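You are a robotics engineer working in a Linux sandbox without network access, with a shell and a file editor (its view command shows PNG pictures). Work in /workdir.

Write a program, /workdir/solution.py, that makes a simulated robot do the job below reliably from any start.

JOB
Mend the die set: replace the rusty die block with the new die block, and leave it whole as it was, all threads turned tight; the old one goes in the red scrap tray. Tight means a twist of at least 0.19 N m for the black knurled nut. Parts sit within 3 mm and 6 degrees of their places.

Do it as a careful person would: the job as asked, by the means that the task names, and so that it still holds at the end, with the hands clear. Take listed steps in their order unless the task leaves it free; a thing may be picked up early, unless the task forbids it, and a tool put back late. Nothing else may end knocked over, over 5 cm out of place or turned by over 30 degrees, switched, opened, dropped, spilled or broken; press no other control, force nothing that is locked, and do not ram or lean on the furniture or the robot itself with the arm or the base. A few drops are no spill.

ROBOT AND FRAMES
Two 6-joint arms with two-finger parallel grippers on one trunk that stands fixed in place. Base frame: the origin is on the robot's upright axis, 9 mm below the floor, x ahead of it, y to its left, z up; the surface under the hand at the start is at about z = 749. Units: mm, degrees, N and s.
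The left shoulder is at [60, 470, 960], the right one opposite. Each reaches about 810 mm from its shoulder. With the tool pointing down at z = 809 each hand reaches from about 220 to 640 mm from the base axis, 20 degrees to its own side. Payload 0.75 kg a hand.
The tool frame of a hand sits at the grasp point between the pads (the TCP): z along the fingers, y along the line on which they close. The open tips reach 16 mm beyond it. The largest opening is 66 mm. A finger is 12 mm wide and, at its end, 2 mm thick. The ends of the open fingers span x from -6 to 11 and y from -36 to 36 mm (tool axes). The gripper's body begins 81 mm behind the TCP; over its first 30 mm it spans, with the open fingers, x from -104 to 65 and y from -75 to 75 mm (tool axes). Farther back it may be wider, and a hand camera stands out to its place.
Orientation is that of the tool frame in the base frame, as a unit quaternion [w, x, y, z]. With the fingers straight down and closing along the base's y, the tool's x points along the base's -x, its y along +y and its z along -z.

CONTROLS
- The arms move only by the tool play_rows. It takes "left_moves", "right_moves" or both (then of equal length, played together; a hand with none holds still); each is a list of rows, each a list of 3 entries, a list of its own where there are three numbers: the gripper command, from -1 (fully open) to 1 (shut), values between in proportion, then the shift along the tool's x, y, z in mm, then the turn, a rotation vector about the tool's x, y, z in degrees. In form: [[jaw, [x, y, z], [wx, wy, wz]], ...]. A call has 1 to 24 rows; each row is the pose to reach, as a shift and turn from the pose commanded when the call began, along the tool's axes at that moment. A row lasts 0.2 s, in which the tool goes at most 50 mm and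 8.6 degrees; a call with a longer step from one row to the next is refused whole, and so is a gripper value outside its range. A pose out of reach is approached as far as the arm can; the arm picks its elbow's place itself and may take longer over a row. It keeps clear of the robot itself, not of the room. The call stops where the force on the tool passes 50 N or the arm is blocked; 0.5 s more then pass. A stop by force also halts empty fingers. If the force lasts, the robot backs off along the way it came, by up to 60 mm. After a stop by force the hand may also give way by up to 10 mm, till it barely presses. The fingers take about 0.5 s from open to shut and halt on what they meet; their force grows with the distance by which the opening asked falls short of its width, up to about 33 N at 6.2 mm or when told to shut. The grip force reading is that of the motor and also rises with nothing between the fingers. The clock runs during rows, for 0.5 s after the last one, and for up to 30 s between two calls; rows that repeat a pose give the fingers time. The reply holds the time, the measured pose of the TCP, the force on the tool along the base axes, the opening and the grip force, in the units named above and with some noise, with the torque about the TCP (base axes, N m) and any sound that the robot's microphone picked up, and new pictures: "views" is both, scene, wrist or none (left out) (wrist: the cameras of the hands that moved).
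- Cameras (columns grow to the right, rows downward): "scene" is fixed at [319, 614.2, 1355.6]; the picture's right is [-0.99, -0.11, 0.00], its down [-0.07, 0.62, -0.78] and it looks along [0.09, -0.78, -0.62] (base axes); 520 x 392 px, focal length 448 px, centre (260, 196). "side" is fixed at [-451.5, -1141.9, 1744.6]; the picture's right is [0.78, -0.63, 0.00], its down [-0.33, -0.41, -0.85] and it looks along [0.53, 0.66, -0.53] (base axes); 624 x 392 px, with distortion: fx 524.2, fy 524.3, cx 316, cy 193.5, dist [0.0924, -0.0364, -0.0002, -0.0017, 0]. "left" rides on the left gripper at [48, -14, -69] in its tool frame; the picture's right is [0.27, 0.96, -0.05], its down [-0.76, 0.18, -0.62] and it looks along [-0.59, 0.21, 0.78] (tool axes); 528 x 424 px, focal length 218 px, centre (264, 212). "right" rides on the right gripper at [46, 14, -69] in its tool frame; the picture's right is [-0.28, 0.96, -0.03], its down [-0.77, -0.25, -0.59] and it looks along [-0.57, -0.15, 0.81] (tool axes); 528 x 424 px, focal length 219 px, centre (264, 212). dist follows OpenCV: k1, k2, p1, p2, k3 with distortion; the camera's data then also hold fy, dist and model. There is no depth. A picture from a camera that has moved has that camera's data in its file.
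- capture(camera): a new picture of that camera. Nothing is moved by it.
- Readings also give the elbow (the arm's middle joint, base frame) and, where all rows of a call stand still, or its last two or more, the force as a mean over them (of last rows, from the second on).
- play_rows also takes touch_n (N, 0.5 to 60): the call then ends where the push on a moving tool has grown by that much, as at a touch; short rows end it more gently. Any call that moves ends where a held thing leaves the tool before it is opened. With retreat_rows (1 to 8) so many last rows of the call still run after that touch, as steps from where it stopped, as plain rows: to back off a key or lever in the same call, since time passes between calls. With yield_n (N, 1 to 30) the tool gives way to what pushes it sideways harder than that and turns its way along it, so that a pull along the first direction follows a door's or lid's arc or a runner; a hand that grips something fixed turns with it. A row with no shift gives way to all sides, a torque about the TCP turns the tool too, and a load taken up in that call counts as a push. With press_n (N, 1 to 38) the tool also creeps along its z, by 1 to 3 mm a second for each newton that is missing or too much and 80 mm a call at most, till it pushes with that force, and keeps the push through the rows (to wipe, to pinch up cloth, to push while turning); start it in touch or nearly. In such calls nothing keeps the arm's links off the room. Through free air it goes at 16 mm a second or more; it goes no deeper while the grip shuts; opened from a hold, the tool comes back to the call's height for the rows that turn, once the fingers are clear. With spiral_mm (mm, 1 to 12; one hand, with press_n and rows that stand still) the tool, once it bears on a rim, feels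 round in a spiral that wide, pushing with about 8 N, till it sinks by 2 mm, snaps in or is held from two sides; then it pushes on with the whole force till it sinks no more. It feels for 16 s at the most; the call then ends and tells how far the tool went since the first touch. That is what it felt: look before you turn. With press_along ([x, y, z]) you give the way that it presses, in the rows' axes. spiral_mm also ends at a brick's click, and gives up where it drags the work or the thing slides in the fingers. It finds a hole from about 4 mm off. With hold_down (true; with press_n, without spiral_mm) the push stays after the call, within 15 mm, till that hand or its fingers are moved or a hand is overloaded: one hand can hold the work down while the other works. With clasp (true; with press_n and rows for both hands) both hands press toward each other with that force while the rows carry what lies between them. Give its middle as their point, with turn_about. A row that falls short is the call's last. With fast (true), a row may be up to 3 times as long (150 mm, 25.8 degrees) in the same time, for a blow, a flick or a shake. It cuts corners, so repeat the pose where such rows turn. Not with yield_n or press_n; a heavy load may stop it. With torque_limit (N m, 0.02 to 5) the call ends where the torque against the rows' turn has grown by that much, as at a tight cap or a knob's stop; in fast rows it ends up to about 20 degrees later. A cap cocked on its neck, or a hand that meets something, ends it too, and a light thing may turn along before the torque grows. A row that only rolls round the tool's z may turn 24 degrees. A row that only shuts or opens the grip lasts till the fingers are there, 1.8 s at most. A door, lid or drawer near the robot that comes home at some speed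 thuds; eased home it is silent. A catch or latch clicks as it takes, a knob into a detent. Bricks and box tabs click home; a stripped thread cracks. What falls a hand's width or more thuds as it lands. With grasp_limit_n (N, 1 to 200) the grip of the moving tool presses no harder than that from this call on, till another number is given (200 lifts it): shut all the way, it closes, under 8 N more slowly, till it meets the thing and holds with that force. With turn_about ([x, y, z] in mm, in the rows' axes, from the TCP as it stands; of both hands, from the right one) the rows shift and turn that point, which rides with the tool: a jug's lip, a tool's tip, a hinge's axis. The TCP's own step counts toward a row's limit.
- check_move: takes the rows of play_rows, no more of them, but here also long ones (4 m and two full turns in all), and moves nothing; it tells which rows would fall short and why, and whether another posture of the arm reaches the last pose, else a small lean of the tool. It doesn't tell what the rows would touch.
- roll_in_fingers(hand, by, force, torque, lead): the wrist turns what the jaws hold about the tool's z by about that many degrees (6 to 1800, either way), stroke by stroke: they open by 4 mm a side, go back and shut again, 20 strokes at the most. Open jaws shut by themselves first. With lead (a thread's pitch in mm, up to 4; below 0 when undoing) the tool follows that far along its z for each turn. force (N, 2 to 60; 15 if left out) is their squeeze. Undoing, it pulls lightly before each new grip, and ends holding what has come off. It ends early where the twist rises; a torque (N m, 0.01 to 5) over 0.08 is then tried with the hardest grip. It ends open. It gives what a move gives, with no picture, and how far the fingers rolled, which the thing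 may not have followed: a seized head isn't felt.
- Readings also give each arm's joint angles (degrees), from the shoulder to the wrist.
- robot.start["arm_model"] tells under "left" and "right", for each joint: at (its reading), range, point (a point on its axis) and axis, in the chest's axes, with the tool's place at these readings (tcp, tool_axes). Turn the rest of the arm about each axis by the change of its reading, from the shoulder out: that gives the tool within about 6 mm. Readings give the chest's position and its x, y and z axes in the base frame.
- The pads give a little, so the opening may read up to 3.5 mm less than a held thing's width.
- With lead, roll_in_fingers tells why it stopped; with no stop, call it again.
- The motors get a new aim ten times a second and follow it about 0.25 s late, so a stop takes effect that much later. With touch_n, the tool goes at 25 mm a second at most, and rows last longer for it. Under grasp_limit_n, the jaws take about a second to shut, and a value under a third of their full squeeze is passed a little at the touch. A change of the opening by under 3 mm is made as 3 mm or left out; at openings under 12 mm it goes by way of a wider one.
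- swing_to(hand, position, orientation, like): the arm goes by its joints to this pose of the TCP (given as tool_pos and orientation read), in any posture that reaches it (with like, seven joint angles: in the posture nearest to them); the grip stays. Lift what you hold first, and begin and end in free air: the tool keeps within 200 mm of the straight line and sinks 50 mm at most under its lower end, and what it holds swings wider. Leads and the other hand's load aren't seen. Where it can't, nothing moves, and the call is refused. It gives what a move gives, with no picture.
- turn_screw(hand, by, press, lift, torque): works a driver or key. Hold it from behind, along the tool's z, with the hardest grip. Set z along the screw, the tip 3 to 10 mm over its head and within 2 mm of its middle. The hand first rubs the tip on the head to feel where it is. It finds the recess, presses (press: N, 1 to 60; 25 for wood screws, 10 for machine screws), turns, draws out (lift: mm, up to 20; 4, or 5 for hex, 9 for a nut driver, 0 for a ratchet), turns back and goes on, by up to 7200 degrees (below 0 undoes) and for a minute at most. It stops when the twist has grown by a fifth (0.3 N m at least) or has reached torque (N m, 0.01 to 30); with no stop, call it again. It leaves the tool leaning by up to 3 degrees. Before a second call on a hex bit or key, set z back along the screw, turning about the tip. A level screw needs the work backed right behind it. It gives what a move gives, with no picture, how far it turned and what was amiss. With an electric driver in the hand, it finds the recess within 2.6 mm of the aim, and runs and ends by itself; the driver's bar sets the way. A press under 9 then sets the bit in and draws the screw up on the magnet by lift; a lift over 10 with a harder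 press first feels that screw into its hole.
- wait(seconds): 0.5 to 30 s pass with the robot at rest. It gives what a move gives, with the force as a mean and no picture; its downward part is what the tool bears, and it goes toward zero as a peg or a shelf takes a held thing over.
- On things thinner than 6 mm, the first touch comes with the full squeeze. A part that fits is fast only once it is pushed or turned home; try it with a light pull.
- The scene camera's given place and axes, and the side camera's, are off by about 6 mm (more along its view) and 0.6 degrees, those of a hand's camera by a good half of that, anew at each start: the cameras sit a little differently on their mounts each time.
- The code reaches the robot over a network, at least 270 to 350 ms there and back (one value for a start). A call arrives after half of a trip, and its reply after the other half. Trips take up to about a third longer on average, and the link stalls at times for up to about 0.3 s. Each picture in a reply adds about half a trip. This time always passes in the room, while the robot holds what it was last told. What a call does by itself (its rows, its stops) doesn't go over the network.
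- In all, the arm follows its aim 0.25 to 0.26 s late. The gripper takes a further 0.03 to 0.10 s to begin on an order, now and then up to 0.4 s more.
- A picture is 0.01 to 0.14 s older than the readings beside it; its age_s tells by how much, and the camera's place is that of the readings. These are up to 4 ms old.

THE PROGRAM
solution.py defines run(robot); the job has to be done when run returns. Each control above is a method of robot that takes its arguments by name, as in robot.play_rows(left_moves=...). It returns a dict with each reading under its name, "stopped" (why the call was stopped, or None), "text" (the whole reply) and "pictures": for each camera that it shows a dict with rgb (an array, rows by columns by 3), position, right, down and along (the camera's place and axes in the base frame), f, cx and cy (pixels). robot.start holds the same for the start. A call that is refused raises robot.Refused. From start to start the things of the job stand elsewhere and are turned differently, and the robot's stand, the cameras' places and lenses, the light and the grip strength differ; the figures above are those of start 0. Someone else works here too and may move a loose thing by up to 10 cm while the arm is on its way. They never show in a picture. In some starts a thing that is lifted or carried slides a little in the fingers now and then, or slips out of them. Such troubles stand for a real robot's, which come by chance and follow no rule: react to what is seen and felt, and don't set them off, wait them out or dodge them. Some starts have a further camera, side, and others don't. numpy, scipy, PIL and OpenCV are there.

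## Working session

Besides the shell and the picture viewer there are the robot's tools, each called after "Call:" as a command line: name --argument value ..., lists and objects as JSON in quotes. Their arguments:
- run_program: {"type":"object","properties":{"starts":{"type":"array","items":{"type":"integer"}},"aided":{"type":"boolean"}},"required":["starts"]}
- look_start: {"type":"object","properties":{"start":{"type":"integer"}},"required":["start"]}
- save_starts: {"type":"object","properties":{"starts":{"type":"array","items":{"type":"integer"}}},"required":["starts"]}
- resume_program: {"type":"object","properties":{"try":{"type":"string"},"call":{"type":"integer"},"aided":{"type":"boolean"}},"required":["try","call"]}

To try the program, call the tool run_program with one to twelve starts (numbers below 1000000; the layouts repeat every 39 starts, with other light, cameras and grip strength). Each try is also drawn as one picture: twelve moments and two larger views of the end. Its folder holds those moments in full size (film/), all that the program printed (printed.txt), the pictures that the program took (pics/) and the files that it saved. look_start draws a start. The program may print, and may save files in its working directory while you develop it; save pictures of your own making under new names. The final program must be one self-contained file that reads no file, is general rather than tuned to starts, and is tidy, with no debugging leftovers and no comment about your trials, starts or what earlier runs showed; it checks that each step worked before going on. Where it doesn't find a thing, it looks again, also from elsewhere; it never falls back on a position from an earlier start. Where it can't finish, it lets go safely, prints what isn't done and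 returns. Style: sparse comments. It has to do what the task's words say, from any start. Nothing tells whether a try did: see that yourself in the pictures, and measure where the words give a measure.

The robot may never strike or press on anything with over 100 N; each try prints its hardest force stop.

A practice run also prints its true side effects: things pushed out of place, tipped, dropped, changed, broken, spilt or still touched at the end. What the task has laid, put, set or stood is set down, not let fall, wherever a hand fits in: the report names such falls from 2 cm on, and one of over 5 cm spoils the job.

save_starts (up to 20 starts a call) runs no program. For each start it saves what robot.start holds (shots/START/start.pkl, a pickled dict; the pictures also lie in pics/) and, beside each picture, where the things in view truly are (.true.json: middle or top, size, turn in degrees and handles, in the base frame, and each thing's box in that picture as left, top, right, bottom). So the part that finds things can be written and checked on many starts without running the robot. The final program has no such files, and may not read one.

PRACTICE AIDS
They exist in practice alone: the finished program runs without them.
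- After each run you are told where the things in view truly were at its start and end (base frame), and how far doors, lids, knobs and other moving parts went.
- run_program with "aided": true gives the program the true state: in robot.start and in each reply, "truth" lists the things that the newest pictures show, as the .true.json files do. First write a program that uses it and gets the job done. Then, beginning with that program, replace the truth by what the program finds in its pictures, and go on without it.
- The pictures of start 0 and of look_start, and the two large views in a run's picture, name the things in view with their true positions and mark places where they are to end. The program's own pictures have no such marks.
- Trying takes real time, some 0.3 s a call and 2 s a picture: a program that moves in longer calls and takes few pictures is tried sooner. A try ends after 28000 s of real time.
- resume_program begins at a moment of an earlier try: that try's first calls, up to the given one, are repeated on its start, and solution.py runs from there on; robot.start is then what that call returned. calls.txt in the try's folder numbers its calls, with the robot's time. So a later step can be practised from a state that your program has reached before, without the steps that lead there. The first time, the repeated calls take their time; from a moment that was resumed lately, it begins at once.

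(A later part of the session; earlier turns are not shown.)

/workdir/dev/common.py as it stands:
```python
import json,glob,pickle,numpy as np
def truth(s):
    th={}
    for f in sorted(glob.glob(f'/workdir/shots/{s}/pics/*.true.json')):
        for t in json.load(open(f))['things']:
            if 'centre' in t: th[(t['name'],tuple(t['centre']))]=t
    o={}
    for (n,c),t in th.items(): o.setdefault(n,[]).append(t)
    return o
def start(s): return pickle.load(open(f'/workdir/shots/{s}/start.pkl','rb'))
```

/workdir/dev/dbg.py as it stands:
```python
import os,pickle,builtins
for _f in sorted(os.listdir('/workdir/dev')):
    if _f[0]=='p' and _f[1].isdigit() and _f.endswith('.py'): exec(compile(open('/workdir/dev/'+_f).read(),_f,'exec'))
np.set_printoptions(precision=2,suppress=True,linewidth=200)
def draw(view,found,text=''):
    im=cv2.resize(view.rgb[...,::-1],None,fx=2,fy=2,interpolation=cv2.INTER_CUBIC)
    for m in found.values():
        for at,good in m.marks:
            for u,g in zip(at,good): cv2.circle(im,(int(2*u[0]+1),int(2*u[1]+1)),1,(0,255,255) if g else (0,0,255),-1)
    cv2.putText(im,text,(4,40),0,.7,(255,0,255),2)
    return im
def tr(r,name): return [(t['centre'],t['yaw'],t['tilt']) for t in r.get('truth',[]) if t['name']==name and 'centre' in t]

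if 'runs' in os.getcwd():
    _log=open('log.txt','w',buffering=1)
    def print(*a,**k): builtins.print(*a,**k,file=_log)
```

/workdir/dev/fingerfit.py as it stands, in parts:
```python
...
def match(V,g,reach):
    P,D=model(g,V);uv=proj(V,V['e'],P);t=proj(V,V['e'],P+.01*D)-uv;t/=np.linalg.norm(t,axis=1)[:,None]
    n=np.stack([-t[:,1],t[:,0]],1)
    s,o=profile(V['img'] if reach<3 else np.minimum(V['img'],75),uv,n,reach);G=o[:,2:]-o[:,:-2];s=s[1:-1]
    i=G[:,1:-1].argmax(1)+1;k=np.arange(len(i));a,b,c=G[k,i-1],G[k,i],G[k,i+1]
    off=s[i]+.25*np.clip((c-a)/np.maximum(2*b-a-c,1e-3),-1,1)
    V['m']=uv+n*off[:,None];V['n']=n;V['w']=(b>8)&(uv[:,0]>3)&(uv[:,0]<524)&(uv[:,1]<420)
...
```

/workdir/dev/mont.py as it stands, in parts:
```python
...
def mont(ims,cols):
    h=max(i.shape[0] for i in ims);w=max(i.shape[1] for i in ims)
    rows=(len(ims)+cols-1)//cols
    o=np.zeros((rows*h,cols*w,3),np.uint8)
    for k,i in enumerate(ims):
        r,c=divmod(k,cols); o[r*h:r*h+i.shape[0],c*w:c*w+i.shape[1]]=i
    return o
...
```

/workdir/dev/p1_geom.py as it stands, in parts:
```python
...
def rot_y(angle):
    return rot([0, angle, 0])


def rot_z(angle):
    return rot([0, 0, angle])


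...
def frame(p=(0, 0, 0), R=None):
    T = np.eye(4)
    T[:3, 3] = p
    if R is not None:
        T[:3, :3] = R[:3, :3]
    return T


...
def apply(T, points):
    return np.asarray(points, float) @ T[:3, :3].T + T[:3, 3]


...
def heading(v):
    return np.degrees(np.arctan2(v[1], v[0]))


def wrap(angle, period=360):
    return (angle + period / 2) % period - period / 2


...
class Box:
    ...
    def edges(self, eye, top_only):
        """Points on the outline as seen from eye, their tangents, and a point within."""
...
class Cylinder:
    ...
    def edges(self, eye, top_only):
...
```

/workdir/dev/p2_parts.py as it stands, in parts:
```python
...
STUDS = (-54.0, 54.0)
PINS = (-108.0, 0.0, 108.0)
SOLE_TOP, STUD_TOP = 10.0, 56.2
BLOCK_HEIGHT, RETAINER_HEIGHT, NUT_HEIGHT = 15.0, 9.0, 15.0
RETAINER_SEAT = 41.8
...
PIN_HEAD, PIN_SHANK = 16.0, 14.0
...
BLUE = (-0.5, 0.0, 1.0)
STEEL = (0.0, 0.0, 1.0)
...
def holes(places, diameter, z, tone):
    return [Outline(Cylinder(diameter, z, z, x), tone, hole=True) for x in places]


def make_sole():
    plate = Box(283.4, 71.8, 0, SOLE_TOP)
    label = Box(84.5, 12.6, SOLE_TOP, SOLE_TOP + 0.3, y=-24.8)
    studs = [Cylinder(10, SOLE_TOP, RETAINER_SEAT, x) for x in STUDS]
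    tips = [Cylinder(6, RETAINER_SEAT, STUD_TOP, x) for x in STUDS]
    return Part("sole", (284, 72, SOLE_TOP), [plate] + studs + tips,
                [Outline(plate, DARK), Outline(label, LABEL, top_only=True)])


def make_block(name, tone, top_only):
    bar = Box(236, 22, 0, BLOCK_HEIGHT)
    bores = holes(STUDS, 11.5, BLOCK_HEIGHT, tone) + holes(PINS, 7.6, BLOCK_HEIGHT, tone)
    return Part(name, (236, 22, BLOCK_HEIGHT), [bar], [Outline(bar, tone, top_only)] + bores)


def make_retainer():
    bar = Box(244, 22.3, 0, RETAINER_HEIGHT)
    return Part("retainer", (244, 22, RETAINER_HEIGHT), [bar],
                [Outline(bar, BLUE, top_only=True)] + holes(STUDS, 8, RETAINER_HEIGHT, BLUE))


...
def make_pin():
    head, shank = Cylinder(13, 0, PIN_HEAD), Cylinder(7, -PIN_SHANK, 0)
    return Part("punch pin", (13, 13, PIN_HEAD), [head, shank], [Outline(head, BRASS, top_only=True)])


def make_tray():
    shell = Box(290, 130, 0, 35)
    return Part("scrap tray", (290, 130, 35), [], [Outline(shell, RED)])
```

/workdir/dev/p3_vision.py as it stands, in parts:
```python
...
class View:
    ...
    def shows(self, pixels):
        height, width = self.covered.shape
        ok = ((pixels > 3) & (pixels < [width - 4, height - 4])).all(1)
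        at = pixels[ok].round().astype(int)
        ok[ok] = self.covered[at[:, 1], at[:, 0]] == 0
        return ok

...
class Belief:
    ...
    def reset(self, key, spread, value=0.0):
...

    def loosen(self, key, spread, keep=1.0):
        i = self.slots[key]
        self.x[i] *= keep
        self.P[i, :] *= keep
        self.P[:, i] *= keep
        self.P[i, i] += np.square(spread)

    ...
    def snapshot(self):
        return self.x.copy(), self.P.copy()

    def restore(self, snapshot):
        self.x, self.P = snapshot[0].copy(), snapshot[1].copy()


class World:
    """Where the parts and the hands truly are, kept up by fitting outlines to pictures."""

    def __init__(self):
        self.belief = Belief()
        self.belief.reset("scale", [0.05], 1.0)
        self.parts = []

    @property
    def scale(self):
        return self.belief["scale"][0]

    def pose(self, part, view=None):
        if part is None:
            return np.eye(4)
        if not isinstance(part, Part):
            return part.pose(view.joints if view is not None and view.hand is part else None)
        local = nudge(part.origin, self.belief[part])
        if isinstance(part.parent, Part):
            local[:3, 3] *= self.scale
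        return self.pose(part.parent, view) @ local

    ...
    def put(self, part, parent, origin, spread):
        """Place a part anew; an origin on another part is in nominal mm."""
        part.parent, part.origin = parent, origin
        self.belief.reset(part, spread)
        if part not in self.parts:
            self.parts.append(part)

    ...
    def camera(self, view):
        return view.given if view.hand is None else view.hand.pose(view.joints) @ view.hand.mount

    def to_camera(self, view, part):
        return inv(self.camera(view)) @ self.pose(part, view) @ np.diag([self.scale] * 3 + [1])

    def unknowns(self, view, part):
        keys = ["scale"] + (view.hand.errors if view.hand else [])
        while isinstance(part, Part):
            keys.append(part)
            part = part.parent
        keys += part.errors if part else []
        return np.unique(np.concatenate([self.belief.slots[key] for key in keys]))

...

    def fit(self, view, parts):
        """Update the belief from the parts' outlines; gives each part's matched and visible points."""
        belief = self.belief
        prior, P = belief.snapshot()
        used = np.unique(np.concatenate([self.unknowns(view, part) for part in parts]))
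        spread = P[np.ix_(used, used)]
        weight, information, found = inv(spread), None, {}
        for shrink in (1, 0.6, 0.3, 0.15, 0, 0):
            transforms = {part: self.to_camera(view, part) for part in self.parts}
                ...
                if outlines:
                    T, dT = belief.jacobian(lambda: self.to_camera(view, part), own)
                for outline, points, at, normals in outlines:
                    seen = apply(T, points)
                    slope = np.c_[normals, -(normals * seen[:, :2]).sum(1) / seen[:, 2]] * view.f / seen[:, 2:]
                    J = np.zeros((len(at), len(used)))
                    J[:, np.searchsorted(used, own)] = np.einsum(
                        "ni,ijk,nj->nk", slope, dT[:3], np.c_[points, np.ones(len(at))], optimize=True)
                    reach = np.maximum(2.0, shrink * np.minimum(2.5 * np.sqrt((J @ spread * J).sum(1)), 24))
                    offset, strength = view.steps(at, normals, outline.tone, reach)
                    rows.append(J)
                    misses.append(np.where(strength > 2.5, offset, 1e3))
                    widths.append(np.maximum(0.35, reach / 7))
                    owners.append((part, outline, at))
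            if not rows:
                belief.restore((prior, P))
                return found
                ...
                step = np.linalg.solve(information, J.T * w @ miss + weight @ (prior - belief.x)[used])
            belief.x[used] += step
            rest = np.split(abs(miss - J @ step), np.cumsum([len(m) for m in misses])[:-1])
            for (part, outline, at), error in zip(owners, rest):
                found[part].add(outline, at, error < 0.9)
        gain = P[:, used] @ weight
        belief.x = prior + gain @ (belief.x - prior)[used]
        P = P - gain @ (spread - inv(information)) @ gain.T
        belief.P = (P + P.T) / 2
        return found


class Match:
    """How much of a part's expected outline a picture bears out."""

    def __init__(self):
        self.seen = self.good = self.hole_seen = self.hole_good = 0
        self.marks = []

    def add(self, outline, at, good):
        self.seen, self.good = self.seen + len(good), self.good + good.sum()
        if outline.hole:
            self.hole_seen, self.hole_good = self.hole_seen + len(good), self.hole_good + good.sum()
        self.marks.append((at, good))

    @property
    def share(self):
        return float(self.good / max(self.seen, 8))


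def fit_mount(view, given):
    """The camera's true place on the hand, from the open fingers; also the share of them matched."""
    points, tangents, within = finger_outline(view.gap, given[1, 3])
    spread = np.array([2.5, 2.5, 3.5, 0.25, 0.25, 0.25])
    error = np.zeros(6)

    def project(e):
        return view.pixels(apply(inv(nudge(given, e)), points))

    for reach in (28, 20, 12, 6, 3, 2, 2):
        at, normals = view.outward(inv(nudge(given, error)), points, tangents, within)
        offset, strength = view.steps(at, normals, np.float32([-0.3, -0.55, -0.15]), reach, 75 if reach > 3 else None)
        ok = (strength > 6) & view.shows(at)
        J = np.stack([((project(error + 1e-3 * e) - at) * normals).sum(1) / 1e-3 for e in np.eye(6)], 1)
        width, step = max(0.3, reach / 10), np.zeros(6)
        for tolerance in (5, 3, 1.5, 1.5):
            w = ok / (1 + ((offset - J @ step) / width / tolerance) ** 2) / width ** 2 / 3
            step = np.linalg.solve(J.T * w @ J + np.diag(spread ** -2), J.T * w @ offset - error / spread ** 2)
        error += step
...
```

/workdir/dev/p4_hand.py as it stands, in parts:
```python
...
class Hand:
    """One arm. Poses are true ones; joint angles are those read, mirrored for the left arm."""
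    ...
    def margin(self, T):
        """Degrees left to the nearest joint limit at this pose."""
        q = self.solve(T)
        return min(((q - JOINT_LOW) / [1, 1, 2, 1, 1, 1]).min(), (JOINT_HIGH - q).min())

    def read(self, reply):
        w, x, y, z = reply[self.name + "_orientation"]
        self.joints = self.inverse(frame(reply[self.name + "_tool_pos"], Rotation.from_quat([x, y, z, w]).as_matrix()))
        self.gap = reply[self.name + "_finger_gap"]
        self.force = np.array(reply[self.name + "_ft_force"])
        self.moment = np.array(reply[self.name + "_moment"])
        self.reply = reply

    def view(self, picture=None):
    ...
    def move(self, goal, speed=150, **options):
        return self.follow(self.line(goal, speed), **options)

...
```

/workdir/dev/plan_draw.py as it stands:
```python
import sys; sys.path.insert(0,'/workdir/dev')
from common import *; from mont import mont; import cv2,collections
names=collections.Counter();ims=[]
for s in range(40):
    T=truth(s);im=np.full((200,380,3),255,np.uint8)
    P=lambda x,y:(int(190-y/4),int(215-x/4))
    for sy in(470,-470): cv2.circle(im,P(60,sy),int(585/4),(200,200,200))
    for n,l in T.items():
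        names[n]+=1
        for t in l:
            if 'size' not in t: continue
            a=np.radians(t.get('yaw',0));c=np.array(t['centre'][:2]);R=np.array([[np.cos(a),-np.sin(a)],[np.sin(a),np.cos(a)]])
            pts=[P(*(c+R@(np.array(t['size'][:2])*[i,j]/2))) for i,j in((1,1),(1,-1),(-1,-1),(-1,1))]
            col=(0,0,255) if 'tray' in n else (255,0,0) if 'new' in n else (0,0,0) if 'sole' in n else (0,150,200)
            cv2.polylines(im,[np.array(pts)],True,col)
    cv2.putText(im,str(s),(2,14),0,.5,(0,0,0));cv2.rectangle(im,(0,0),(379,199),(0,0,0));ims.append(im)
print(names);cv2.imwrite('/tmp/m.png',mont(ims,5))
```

View /tmp/m2.jpg

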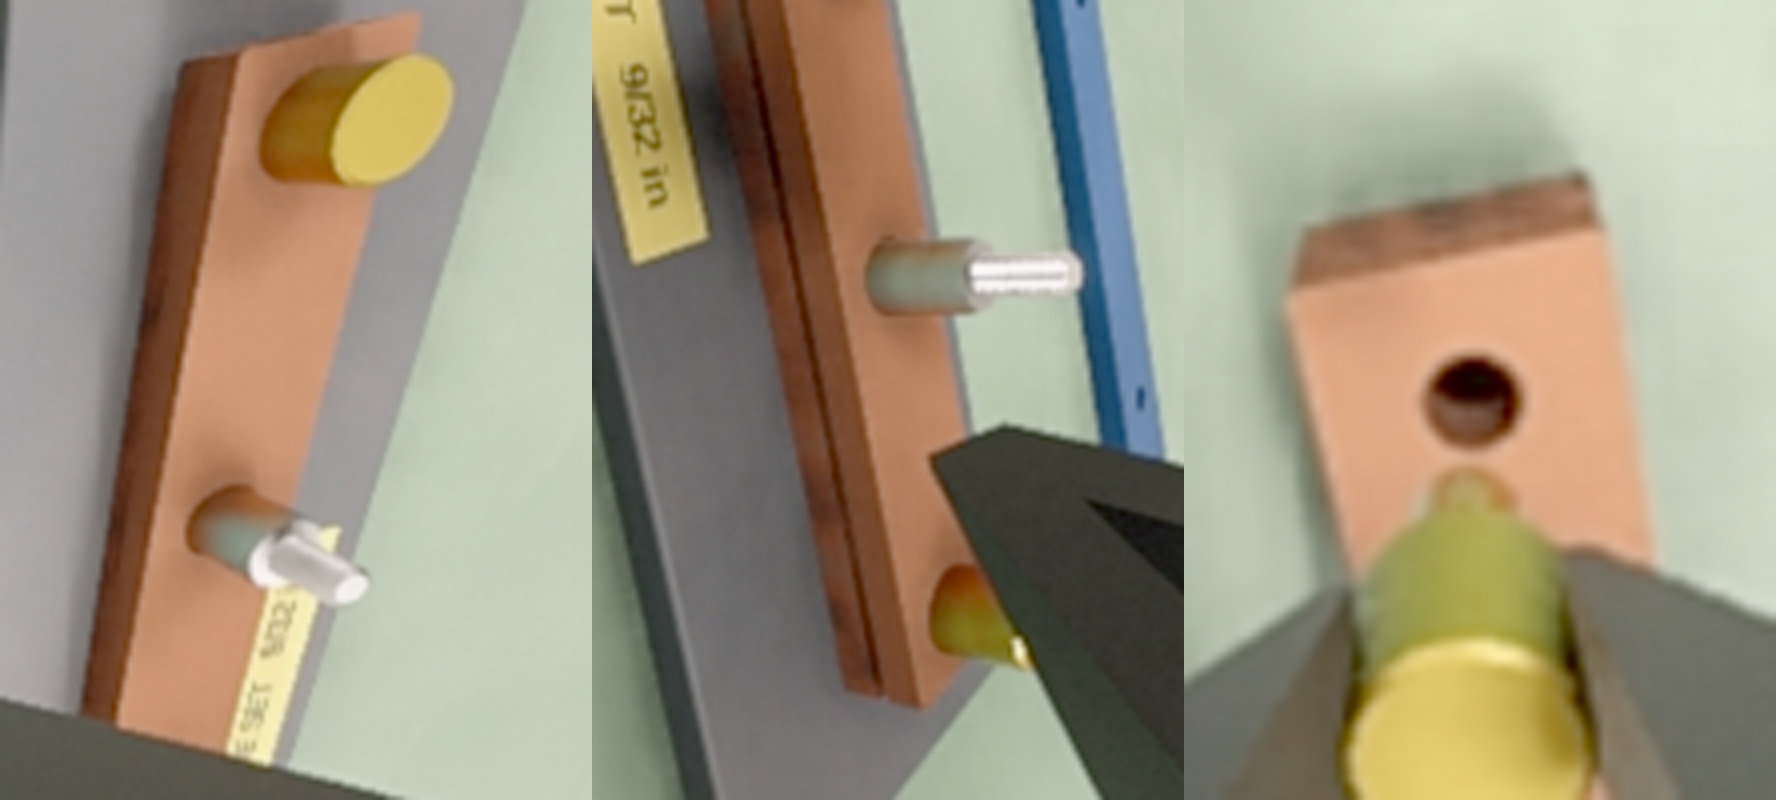

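```bash
cd /workdir
python3 - <<'E'
import re
p='/workdir/dev/p2_parts.py';s=open(p).read()
s=s.replace("Cylinder(10, SOLE_TOP, RETAINER_SEAT, x)","Cylinder(10.6, SOLE_TOP, RETAINER_SEAT, x)")
s=s.replace('''def make_block(name, tone, top_only):
    bar = Box(236, 22, 0, BLOCK_HEIGHT)
    bores = holes(STUDS, 11.5, BLOCK_HEIGHT, tone) + holes(PINS, 7.6, BLOCK_HEIGHT, tone)
''','''def make_block(name, tone, top_only):
    bar = Box(236, 22, 0, BLOCK_HEIGHT)
    bright = np.maximum(tone, 0)
    bores = holes(STUDS, 11.5, BLOCK_HEIGHT, bright) + holes(PINS, 6.8, BLOCK_HEIGHT, bright)
''')
s=s.replace("holes(STUDS, 8, RETAINER_HEIGHT, BLUE)","holes(STUDS, 6.6, RETAINER_HEIGHT, STEEL)")
s=s.replace("Cylinder(7, -PIN_SHANK, 0)","Cylinder(6.2, -PIN_SHANK, 0)")
open(p,'w').write(s)
p='/workdir/dev/p3_vision.py';s=open(p).read()
s=s.replace('''        self.belief.reset("scale", [0.05], 1.0)
''','''        self.belief.reset("scale", [0.05], 1.0)
        self.belief.reset("table", [12.0], 745.0)
''')
s=s.replace('''        if part is None:
            return np.eye(4)
''','''        if part is None:
            return frame(self.table * UP)
''')
s=s.replace('''    def pose(self, part, view=None):''','''    @property
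    def table(self):
        return self.belief["table"][0]

    def pose(self, part, view=None):''')
s=s.replace('keys = ["scale"] + (view.hand.errors if view.hand else [])','keys = ["scale", "table"] + view.hand.errors')
s=s.replace('return view.given if view.hand is None else view.hand.pose(view.joints) @ view.hand.mount','return view.hand.pose(view.joints) @ view.hand.mount')
s=s.replace("def fit(self, view, parts):","def fit(self, view, parts, farthest=24):").replace("2.5 * np.sqrt((J @ spread * J).sum(1)), 24))","2.5 * np.sqrt((J @ spread * J).sum(1)), farthest))")
s=s.replace('''        belief.P = (P + P.T) / 2
        return found
''','''        belief.P = (P + P.T) / 2
        return found

    def riders(self, part):
        """The part and all that sits on it."""
        return [part] + [rider for child in self.parts if child.parent is part for rider in self.riders(child)]

    def from_above(self, view, corner, shape, cell, height):
        """The picture laid onto a level plane, rows along x and columns along y, and where it is valid."""
        cells = np.indices(shape).reshape(2, -1).T
        points = apply(inv(self.camera(view)), np.c_[corner + cell * cells, np.full(len(cells), self.table + height)])
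        pixels = view.pixels(points)
        valid = view.shows(pixels) & (points[:, 2] > 20)
        image = cv2.remap(view.image, np.float32(pixels).reshape(*shape, 2), None, cv2.INTER_LINEAR)
        return image, valid.reshape(shape)

    def candidates(self, view, part, rest, count=4):
        """Level poses, resting at this height, at which the part's top face would explain edges in the picture."""
        outline, cell, half = part.outlines[0], 2.5, 200
        corner = self.camera(view)[:2, 3] - cell * half
        image, valid = self.from_above(view, corner, (2 * half, 2 * half), cell, rest + self.scale * part.size[2])
        slopes = np.gradient(cv2.GaussianBlur(image @ outline.tone, (0, 0), 1.0))
        valid = cv2.erode(np.float32(valid), np.ones((5, 5)))
        fields = [-slope * valid / (np.hypot(*slopes) + 4) for slope in slopes] + [valid]
        points, tangents, _ = outline.solid.edges(1e4 * UP, True)
        normals = np.cross(tangents, UP)
        normals *= np.sign((normals * points).sum(1))[:, None]
        unsure = self.belief.spread("scale")[0] > 0.02
        best, where = np.full(valid.shape, -1.0), np.zeros(valid.shape)
        for size in self.scale * np.array((0.92, 1, 1.08) if unsure else (1,)):
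            for yaw in np.arange(0, 180, 2.0 if part.size[0] > part.size[1] else 180):
                at = (size * points @ rot_z(yaw).T[:, :2] / cell).round().astype(int)
                reach = abs(at).max(0)
                sums = []
                for field, values in zip(fields, [*(normals @ rot_z(yaw).T).T[:2], 1.0]):
                    kernel = np.zeros(2 * reach + 1, np.float32)
                    np.add.at(kernel, tuple((at + reach).T), values)
                    sums.append(cv2.filter2D(field, -1, kernel, borderType=cv2.BORDER_CONSTANT))
                score = (sums[0] + sums[1]) / (sums[2] + 0.5 * len(at))
                where[score > best] = yaw
                best = np.maximum(best, score)
        for _ in range(count):
            peak = np.unravel_index(best.argmax(), best.shape)
            if best[peak] > 0.15:
                yield frame([*(corner + cell * np.array(peak)), rest], rot_z(where[peak]))
            cv2.circle(best, (int(peak[1]), int(peak[0])), int(0.3 * part.size[0] / cell) + 3, -1, -1)
''')
s=s.replace('''    def loosen(self, key''','''    def spread(self, key):
        return np.sqrt(self.P.diagonal()[self.slots[key]])

    def loosen(self, key''')
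open(p,'w').write(s)
E
cat > dev/t_det.py <<'E'
import sys,time; sys.path.insert(0,'/workdir/dev')
from dbg import *; import common; from mont import mont
class Fake: pass
ims=[]
for s in range(int(sys.argv[1]),int(sys.argv[2])):
    r=Fake();r.start=common.start(s);T=common.truth(s)
    w=World();R=Hand(r,'right',w);L=Hand(r,'left',w)
    v=R.view(r.start['pictures']['right']);vl=L.view(r.start['pictures']['left']);t=time.time();out=[]
    for part,name,rest,vv in((make_sole(),'die set sole',0,v),(make_block('new',STEEL,True),'new die block',12,v),(make_tray(),'red scrap tray',0,vl)):
        c=list(w.candidates(vv,part,rest));t0=T[name][0]
        out.append([(int(norm(C[:2,3]-t0['centre'][:2])),int(wrap(heading(C[:,0])-t0['yaw']+90*('tray' in name),180))) for C in c[:3]])
    print(s,*out,round(time.time()-t,1));ims.append(cv2.resize(v.rgb[...,::-1],None,fx=.6,fy=.6,interpolation=cv2.INTER_AREA))
cv2.imwrite('/tmp/m.jpg',mont(ims,5))
E
python3 dev/t_det.py 0 15
```

```text
0 [(17, -1), (261, 27), (316, 29)] [(16, -2), (221, 82), (99, 24)] [(19, -3), (97, -3), (93, -3)] 11.0
1 [(35, 1), (236, -33), (368, 55)] [(44, -6), (99, -4), (85, -8)] [(34, 0), (127, 0), (91, -2)] 11.3
2 [(284, -3), (10, -1), (402, 77)] [(113, 18), (312, -60), (17, -4)] [(6, 0), (92, -2), (275, 72)] 11.1
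3 [(9, -2), (338, -66), (393, -48)] [(17, 1), (281, -13), (303, -5)] [(19, -1), (113, -1), (85, -3)] 11.2
4 [(12, 0), (281, -54), (402, -42)] [(1, -1), (76, -1), (349, 85)] [(14, 4), (349, -76), (90, 4)] 11.3
5 [(325, -55), (363, -55), (27, -5)] [(19, -1), (401, -75), (117, -1)] [(5, 3), (131, 1), (323, 85)] 11.3
6 [(10, 1), (507, 3), (245, 3)] [(5, 0), (75, 0), (80, 0)] [(14, 0), (561, -6), (93, -90)] 11.2
7 [(374, 20), (472, -88), (23, 0)] [(317, -64), (107, 28), (254, 22)] [(30, 8), (103, 6), (99, 8)] 11.4
8 [(424, -52), (344, -52), (318, 48)] [(92, -3), (107, -5), (13, -3)] [(19, 1), (109, 1), (81, -85)] 11.1
9 [(16, -1), (396, -29), (455, -25)] [(360, 55), (301, -83), (349, 29)] [(2, 0), (94, 2), (92, 2)] 10.9
10 [(327, -9), (294, -33), (403, -11)] [(295, -59), (208, -3), (20, -3)] [(3, -3), (90, -3), (94, -3)] 11.2
11 [(27, 1), (92, 1), (235, 63)] [(33, 3), (330, 7), (331, 7)] [(9, 1), (86, 1), (401, 89)] 11.0
12 [(230, 1), (23, 3), (259, 3)] [(7, 3), (72, 7), (265, -9)] [(21, 0), (136, 86), (476, 82)] 11.2
13 [(18, -1), (314, -13), (363, -9)] [(363, -65), (31, -3), (133, 21)] [(38, 1), (127, 5), (433, -75)] 11.5
14 [(17, 3), (310, 7), (104, 1)] [(356, -59), (88, 49), (264, -53)] [(56, -2), (474, 0), (285, 88)] 11.3
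```

View /tmp/m.jpg

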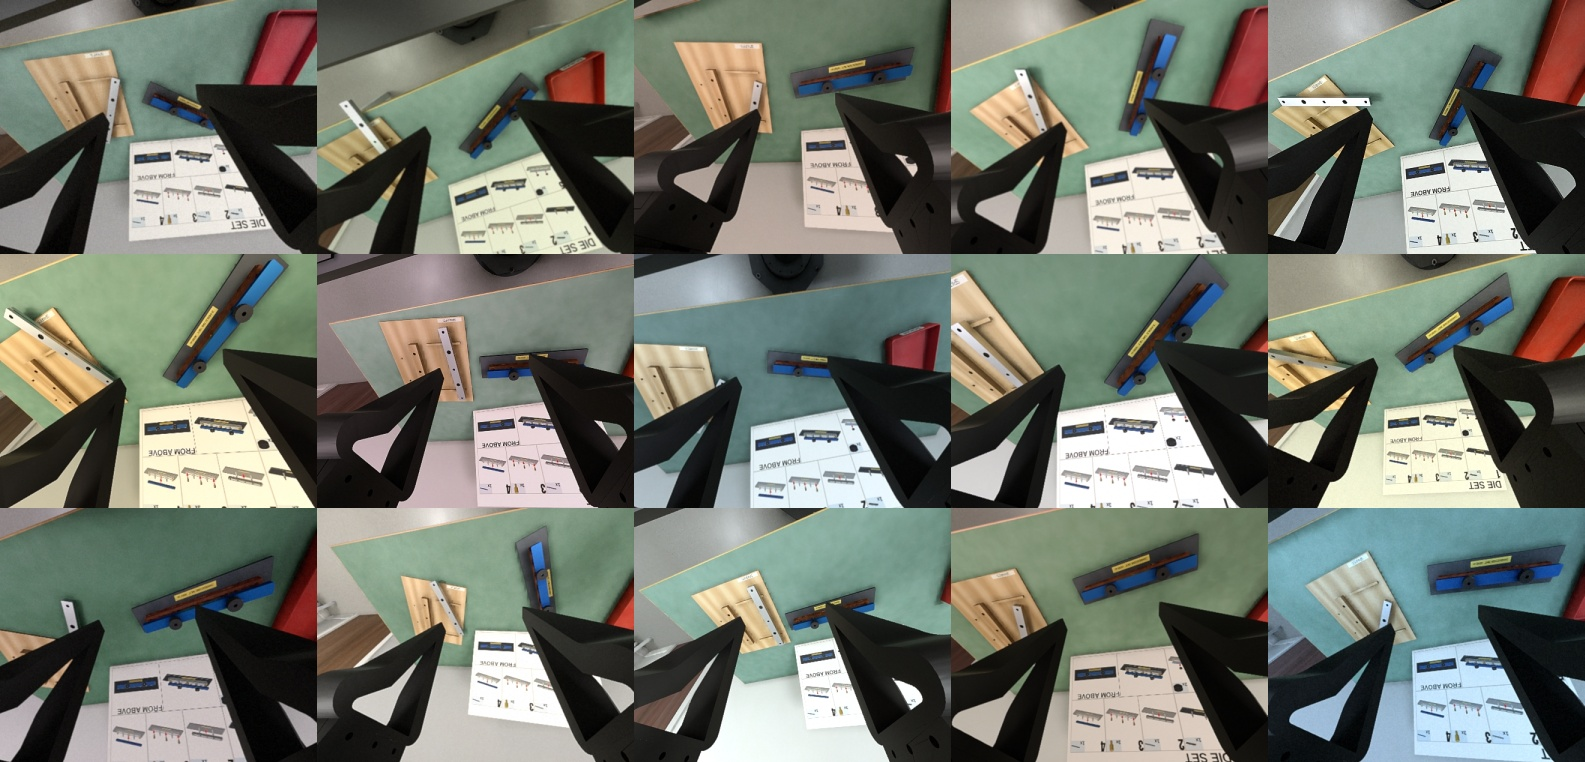

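```bash
cd /workdir && python3 - <<'E'
p='/workdir/dev/p3_vision.py';s=open(p).read()
a=s.index("    def candidates(");b=s.index("class Match:")
s=s[:a]+'''    def candidates(self, view, part, rest, around, radius):
        """Level poses, resting at this height, at which the part's top face would explain edges in the picture."""
        outline, cell = part.outlines[0], min(2.5, part.size[1] / 9)
        half = int((radius + 0.6 * part.size[0]) / cell) + 4
        corner = around[:2] - cell * half
        image, valid = self.from_above(view, corner, (2 * half, 2 * half), cell, rest + self.scale * part.size[2])
        slopes = np.gradient(cv2.GaussianBlur(image @ outline.tone, (0, 0), 1.0))
        valid = cv2.erode(np.float32(valid), np.ones((5, 5)))
        fields = [-slope * valid / (np.hypot(*slopes) + 4) for slope in slopes] + [valid]
        points, tangents, _ = outline.solid.edges(1e4 * UP, True)
        normals = np.cross(tangents, UP)
        normals *= np.sign((normals * points).sum(1))[:, None]
        inner = int(radius / cell)
        best, yaws = np.full((2 * inner, 2 * inner), -1.0), np.zeros((2 * inner, 2 * inner))
        for size in self.scale * np.array((0.92, 1, 1.08) if self.belief.spread("scale")[0] > 0.02 else (1,)):
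            for yaw in np.arange(0, 180, 2.0 if part.size[0] > part.size[1] else 180):
                agreement = seen = 0
                starts = (size * points @ rot_z(yaw).T / cell).round().astype(int) + half - inner
                for (i, j, _), (x, y, _) in zip(starts, (normals @ rot_z(yaw).T).tolist()):
                    window = np.s_[i:i + 2 * inner, j:j + 2 * inner]
                    agreement += x * fields[0][window] + y * fields[1][window]
                    seen += fields[2][window]
                score = agreement / (seen + 0.5 * len(points))
                yaws[score > best] = yaw
                best = np.maximum(best, score)
        for _ in range(5):
            peak = np.unravel_index(best.argmax(), best.shape)
            if best[peak] > 0.15:
                yield frame([*(around[:2] + cell * (np.array(peak) - inner)), rest], rot_z(yaws[peak]))
            cv2.circle(best, (int(peak[1]), int(peak[0])), int(0.15 * part.size[0] / cell) + 4, -1, -1)

    def colour(self, view, part):
        """Median colour of the part's top face."""
        grid = np.array([[x, y, 1] for x in np.linspace(-0.3, 0.3, 12) for y in (-0.25, 0.25)]) * part.size
        pixels = view.pixels(apply(self.to_camera(view, part), grid))
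        columns, rows = pixels[view.shows(pixels)].round().astype(int).T
        return np.median(view.image[rows, columns], 0) + 1 if len(rows) else np.ones(3)

    def find(self, view, part, around, radius, rest=0.0):
        """Search the picture for a part with all that sits on it; the belief changes only if it is found."""
        before = best = self.belief.snapshot(), part.parent, part.origin
        spread = [20, 20, 8, 7, 5, 4] if rest else [20, 20, 0.1, 0.1, 0.1, 4]
        most, result = 0, None
        for pose in list(self.candidates(view, part, rest, np.asarray(around, float), radius)):
            for turn in (0, 180) if len(self.riders(part)) > 1 or part.name == "sole" else (0,):
                self.belief.restore(before[0])
                self.put(part, None, pose @ frame(R=rot_z(turn)), spread)
                found = self.fit(view, self.riders(part), 7)
                merit = sum(match.good - 0.55 * match.seen for match in found.values()) - 0.02 * part.size[0]
                DEBUG("cand", part.name, pose[:2, 3].round(), round(heading(pose[:, 0])) + turn, [(m.seen, round(m.share, 2), m.hole_seen, int(m.hole_good)) for m in found.values()][:3], round(merit), self.colour(view, part).round())
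                if merit > most:
                    most, result, best = merit, found, (self.belief.snapshot(), None, part.origin)
        self.belief.restore(best[0])
        part.parent, part.origin = best[1:]
        return result


'''+s[b:]
open(p,'w').write(s)
p='/workdir/dev/dbg.py';s=open(p).read()
s=s.replace("import os,pickle,builtins\n","import os,pickle,builtins\ndef DEBUG(*a): print(*a)\n")
open(p,'w').write(s)
E
cat > solution.py <<'E'
import sys; sys.path.insert(0,'/workdir/dev')
from dbg import *
def run(robot):
    T={t['name']:t for t in robot.start['truth'] if 'centre' in t};so=T['die set sole'];nb=T['new die block']
    w=World();R=Hand(robot,'right',w);L=Hand(robot,'left',w)
    down=lambda y:rot_z(y)@np.diag([-1.,1,-1])
    L.move(frame([350,400,1050],down(0)))
    log=[]
    def shot(name):
        r=robot.capture(camera='right');log.append((name,r['pictures']['right'],r.get('truth')))
    def look_pose(p,dist,yaw,ahead=20):
        out=heading(p-R.shoulder);yaw=out+np.clip(wrap(yaw-out),-158,158)
        for lean in range(0,50,3):
            Q=rot_z(out)@rot_y(-lean)@rot_z(-out)@down(yaw)
            G=frame(p,Q)@frame([-ahead,-10,-dist])
            if R.margin(G)>3:break
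        return G
    for p in([400,-200,1120],[260,-200,1120],[400,-420,1120]):
        R.move(frame(p,down(0)),speed=220);shot('survey')
    c=np.array([*so['centre'][:2],so['foot_top_z'][0]+50]);y=so['yaw'];out=heading(c-R.shoulder)
    for d,yy in((150,y+90),(90,wrap(y-out,180)+out),(80,wrap(y+50-out,180)+out)):
        R.move(look_pose(c,d,yy),speed=220);shot('sole')
    c=np.array(nb['centre'])+8*UP
    for d,yy,a in((130,90,20),(65,90,-10),(65,-90,-10),(55,0,0)):
        R.move(look_pose(c,d,nb['yaw']+yy,a),speed=220);shot('new')
    st={k:v for k,v in robot.start.items()};st['pictures']={k:v for k,v in st['pictures'].items() if k in('left','right')}
    pickle.dump((st,log),open('log.pkl','wb'))
E
```

```text
(no output)
```

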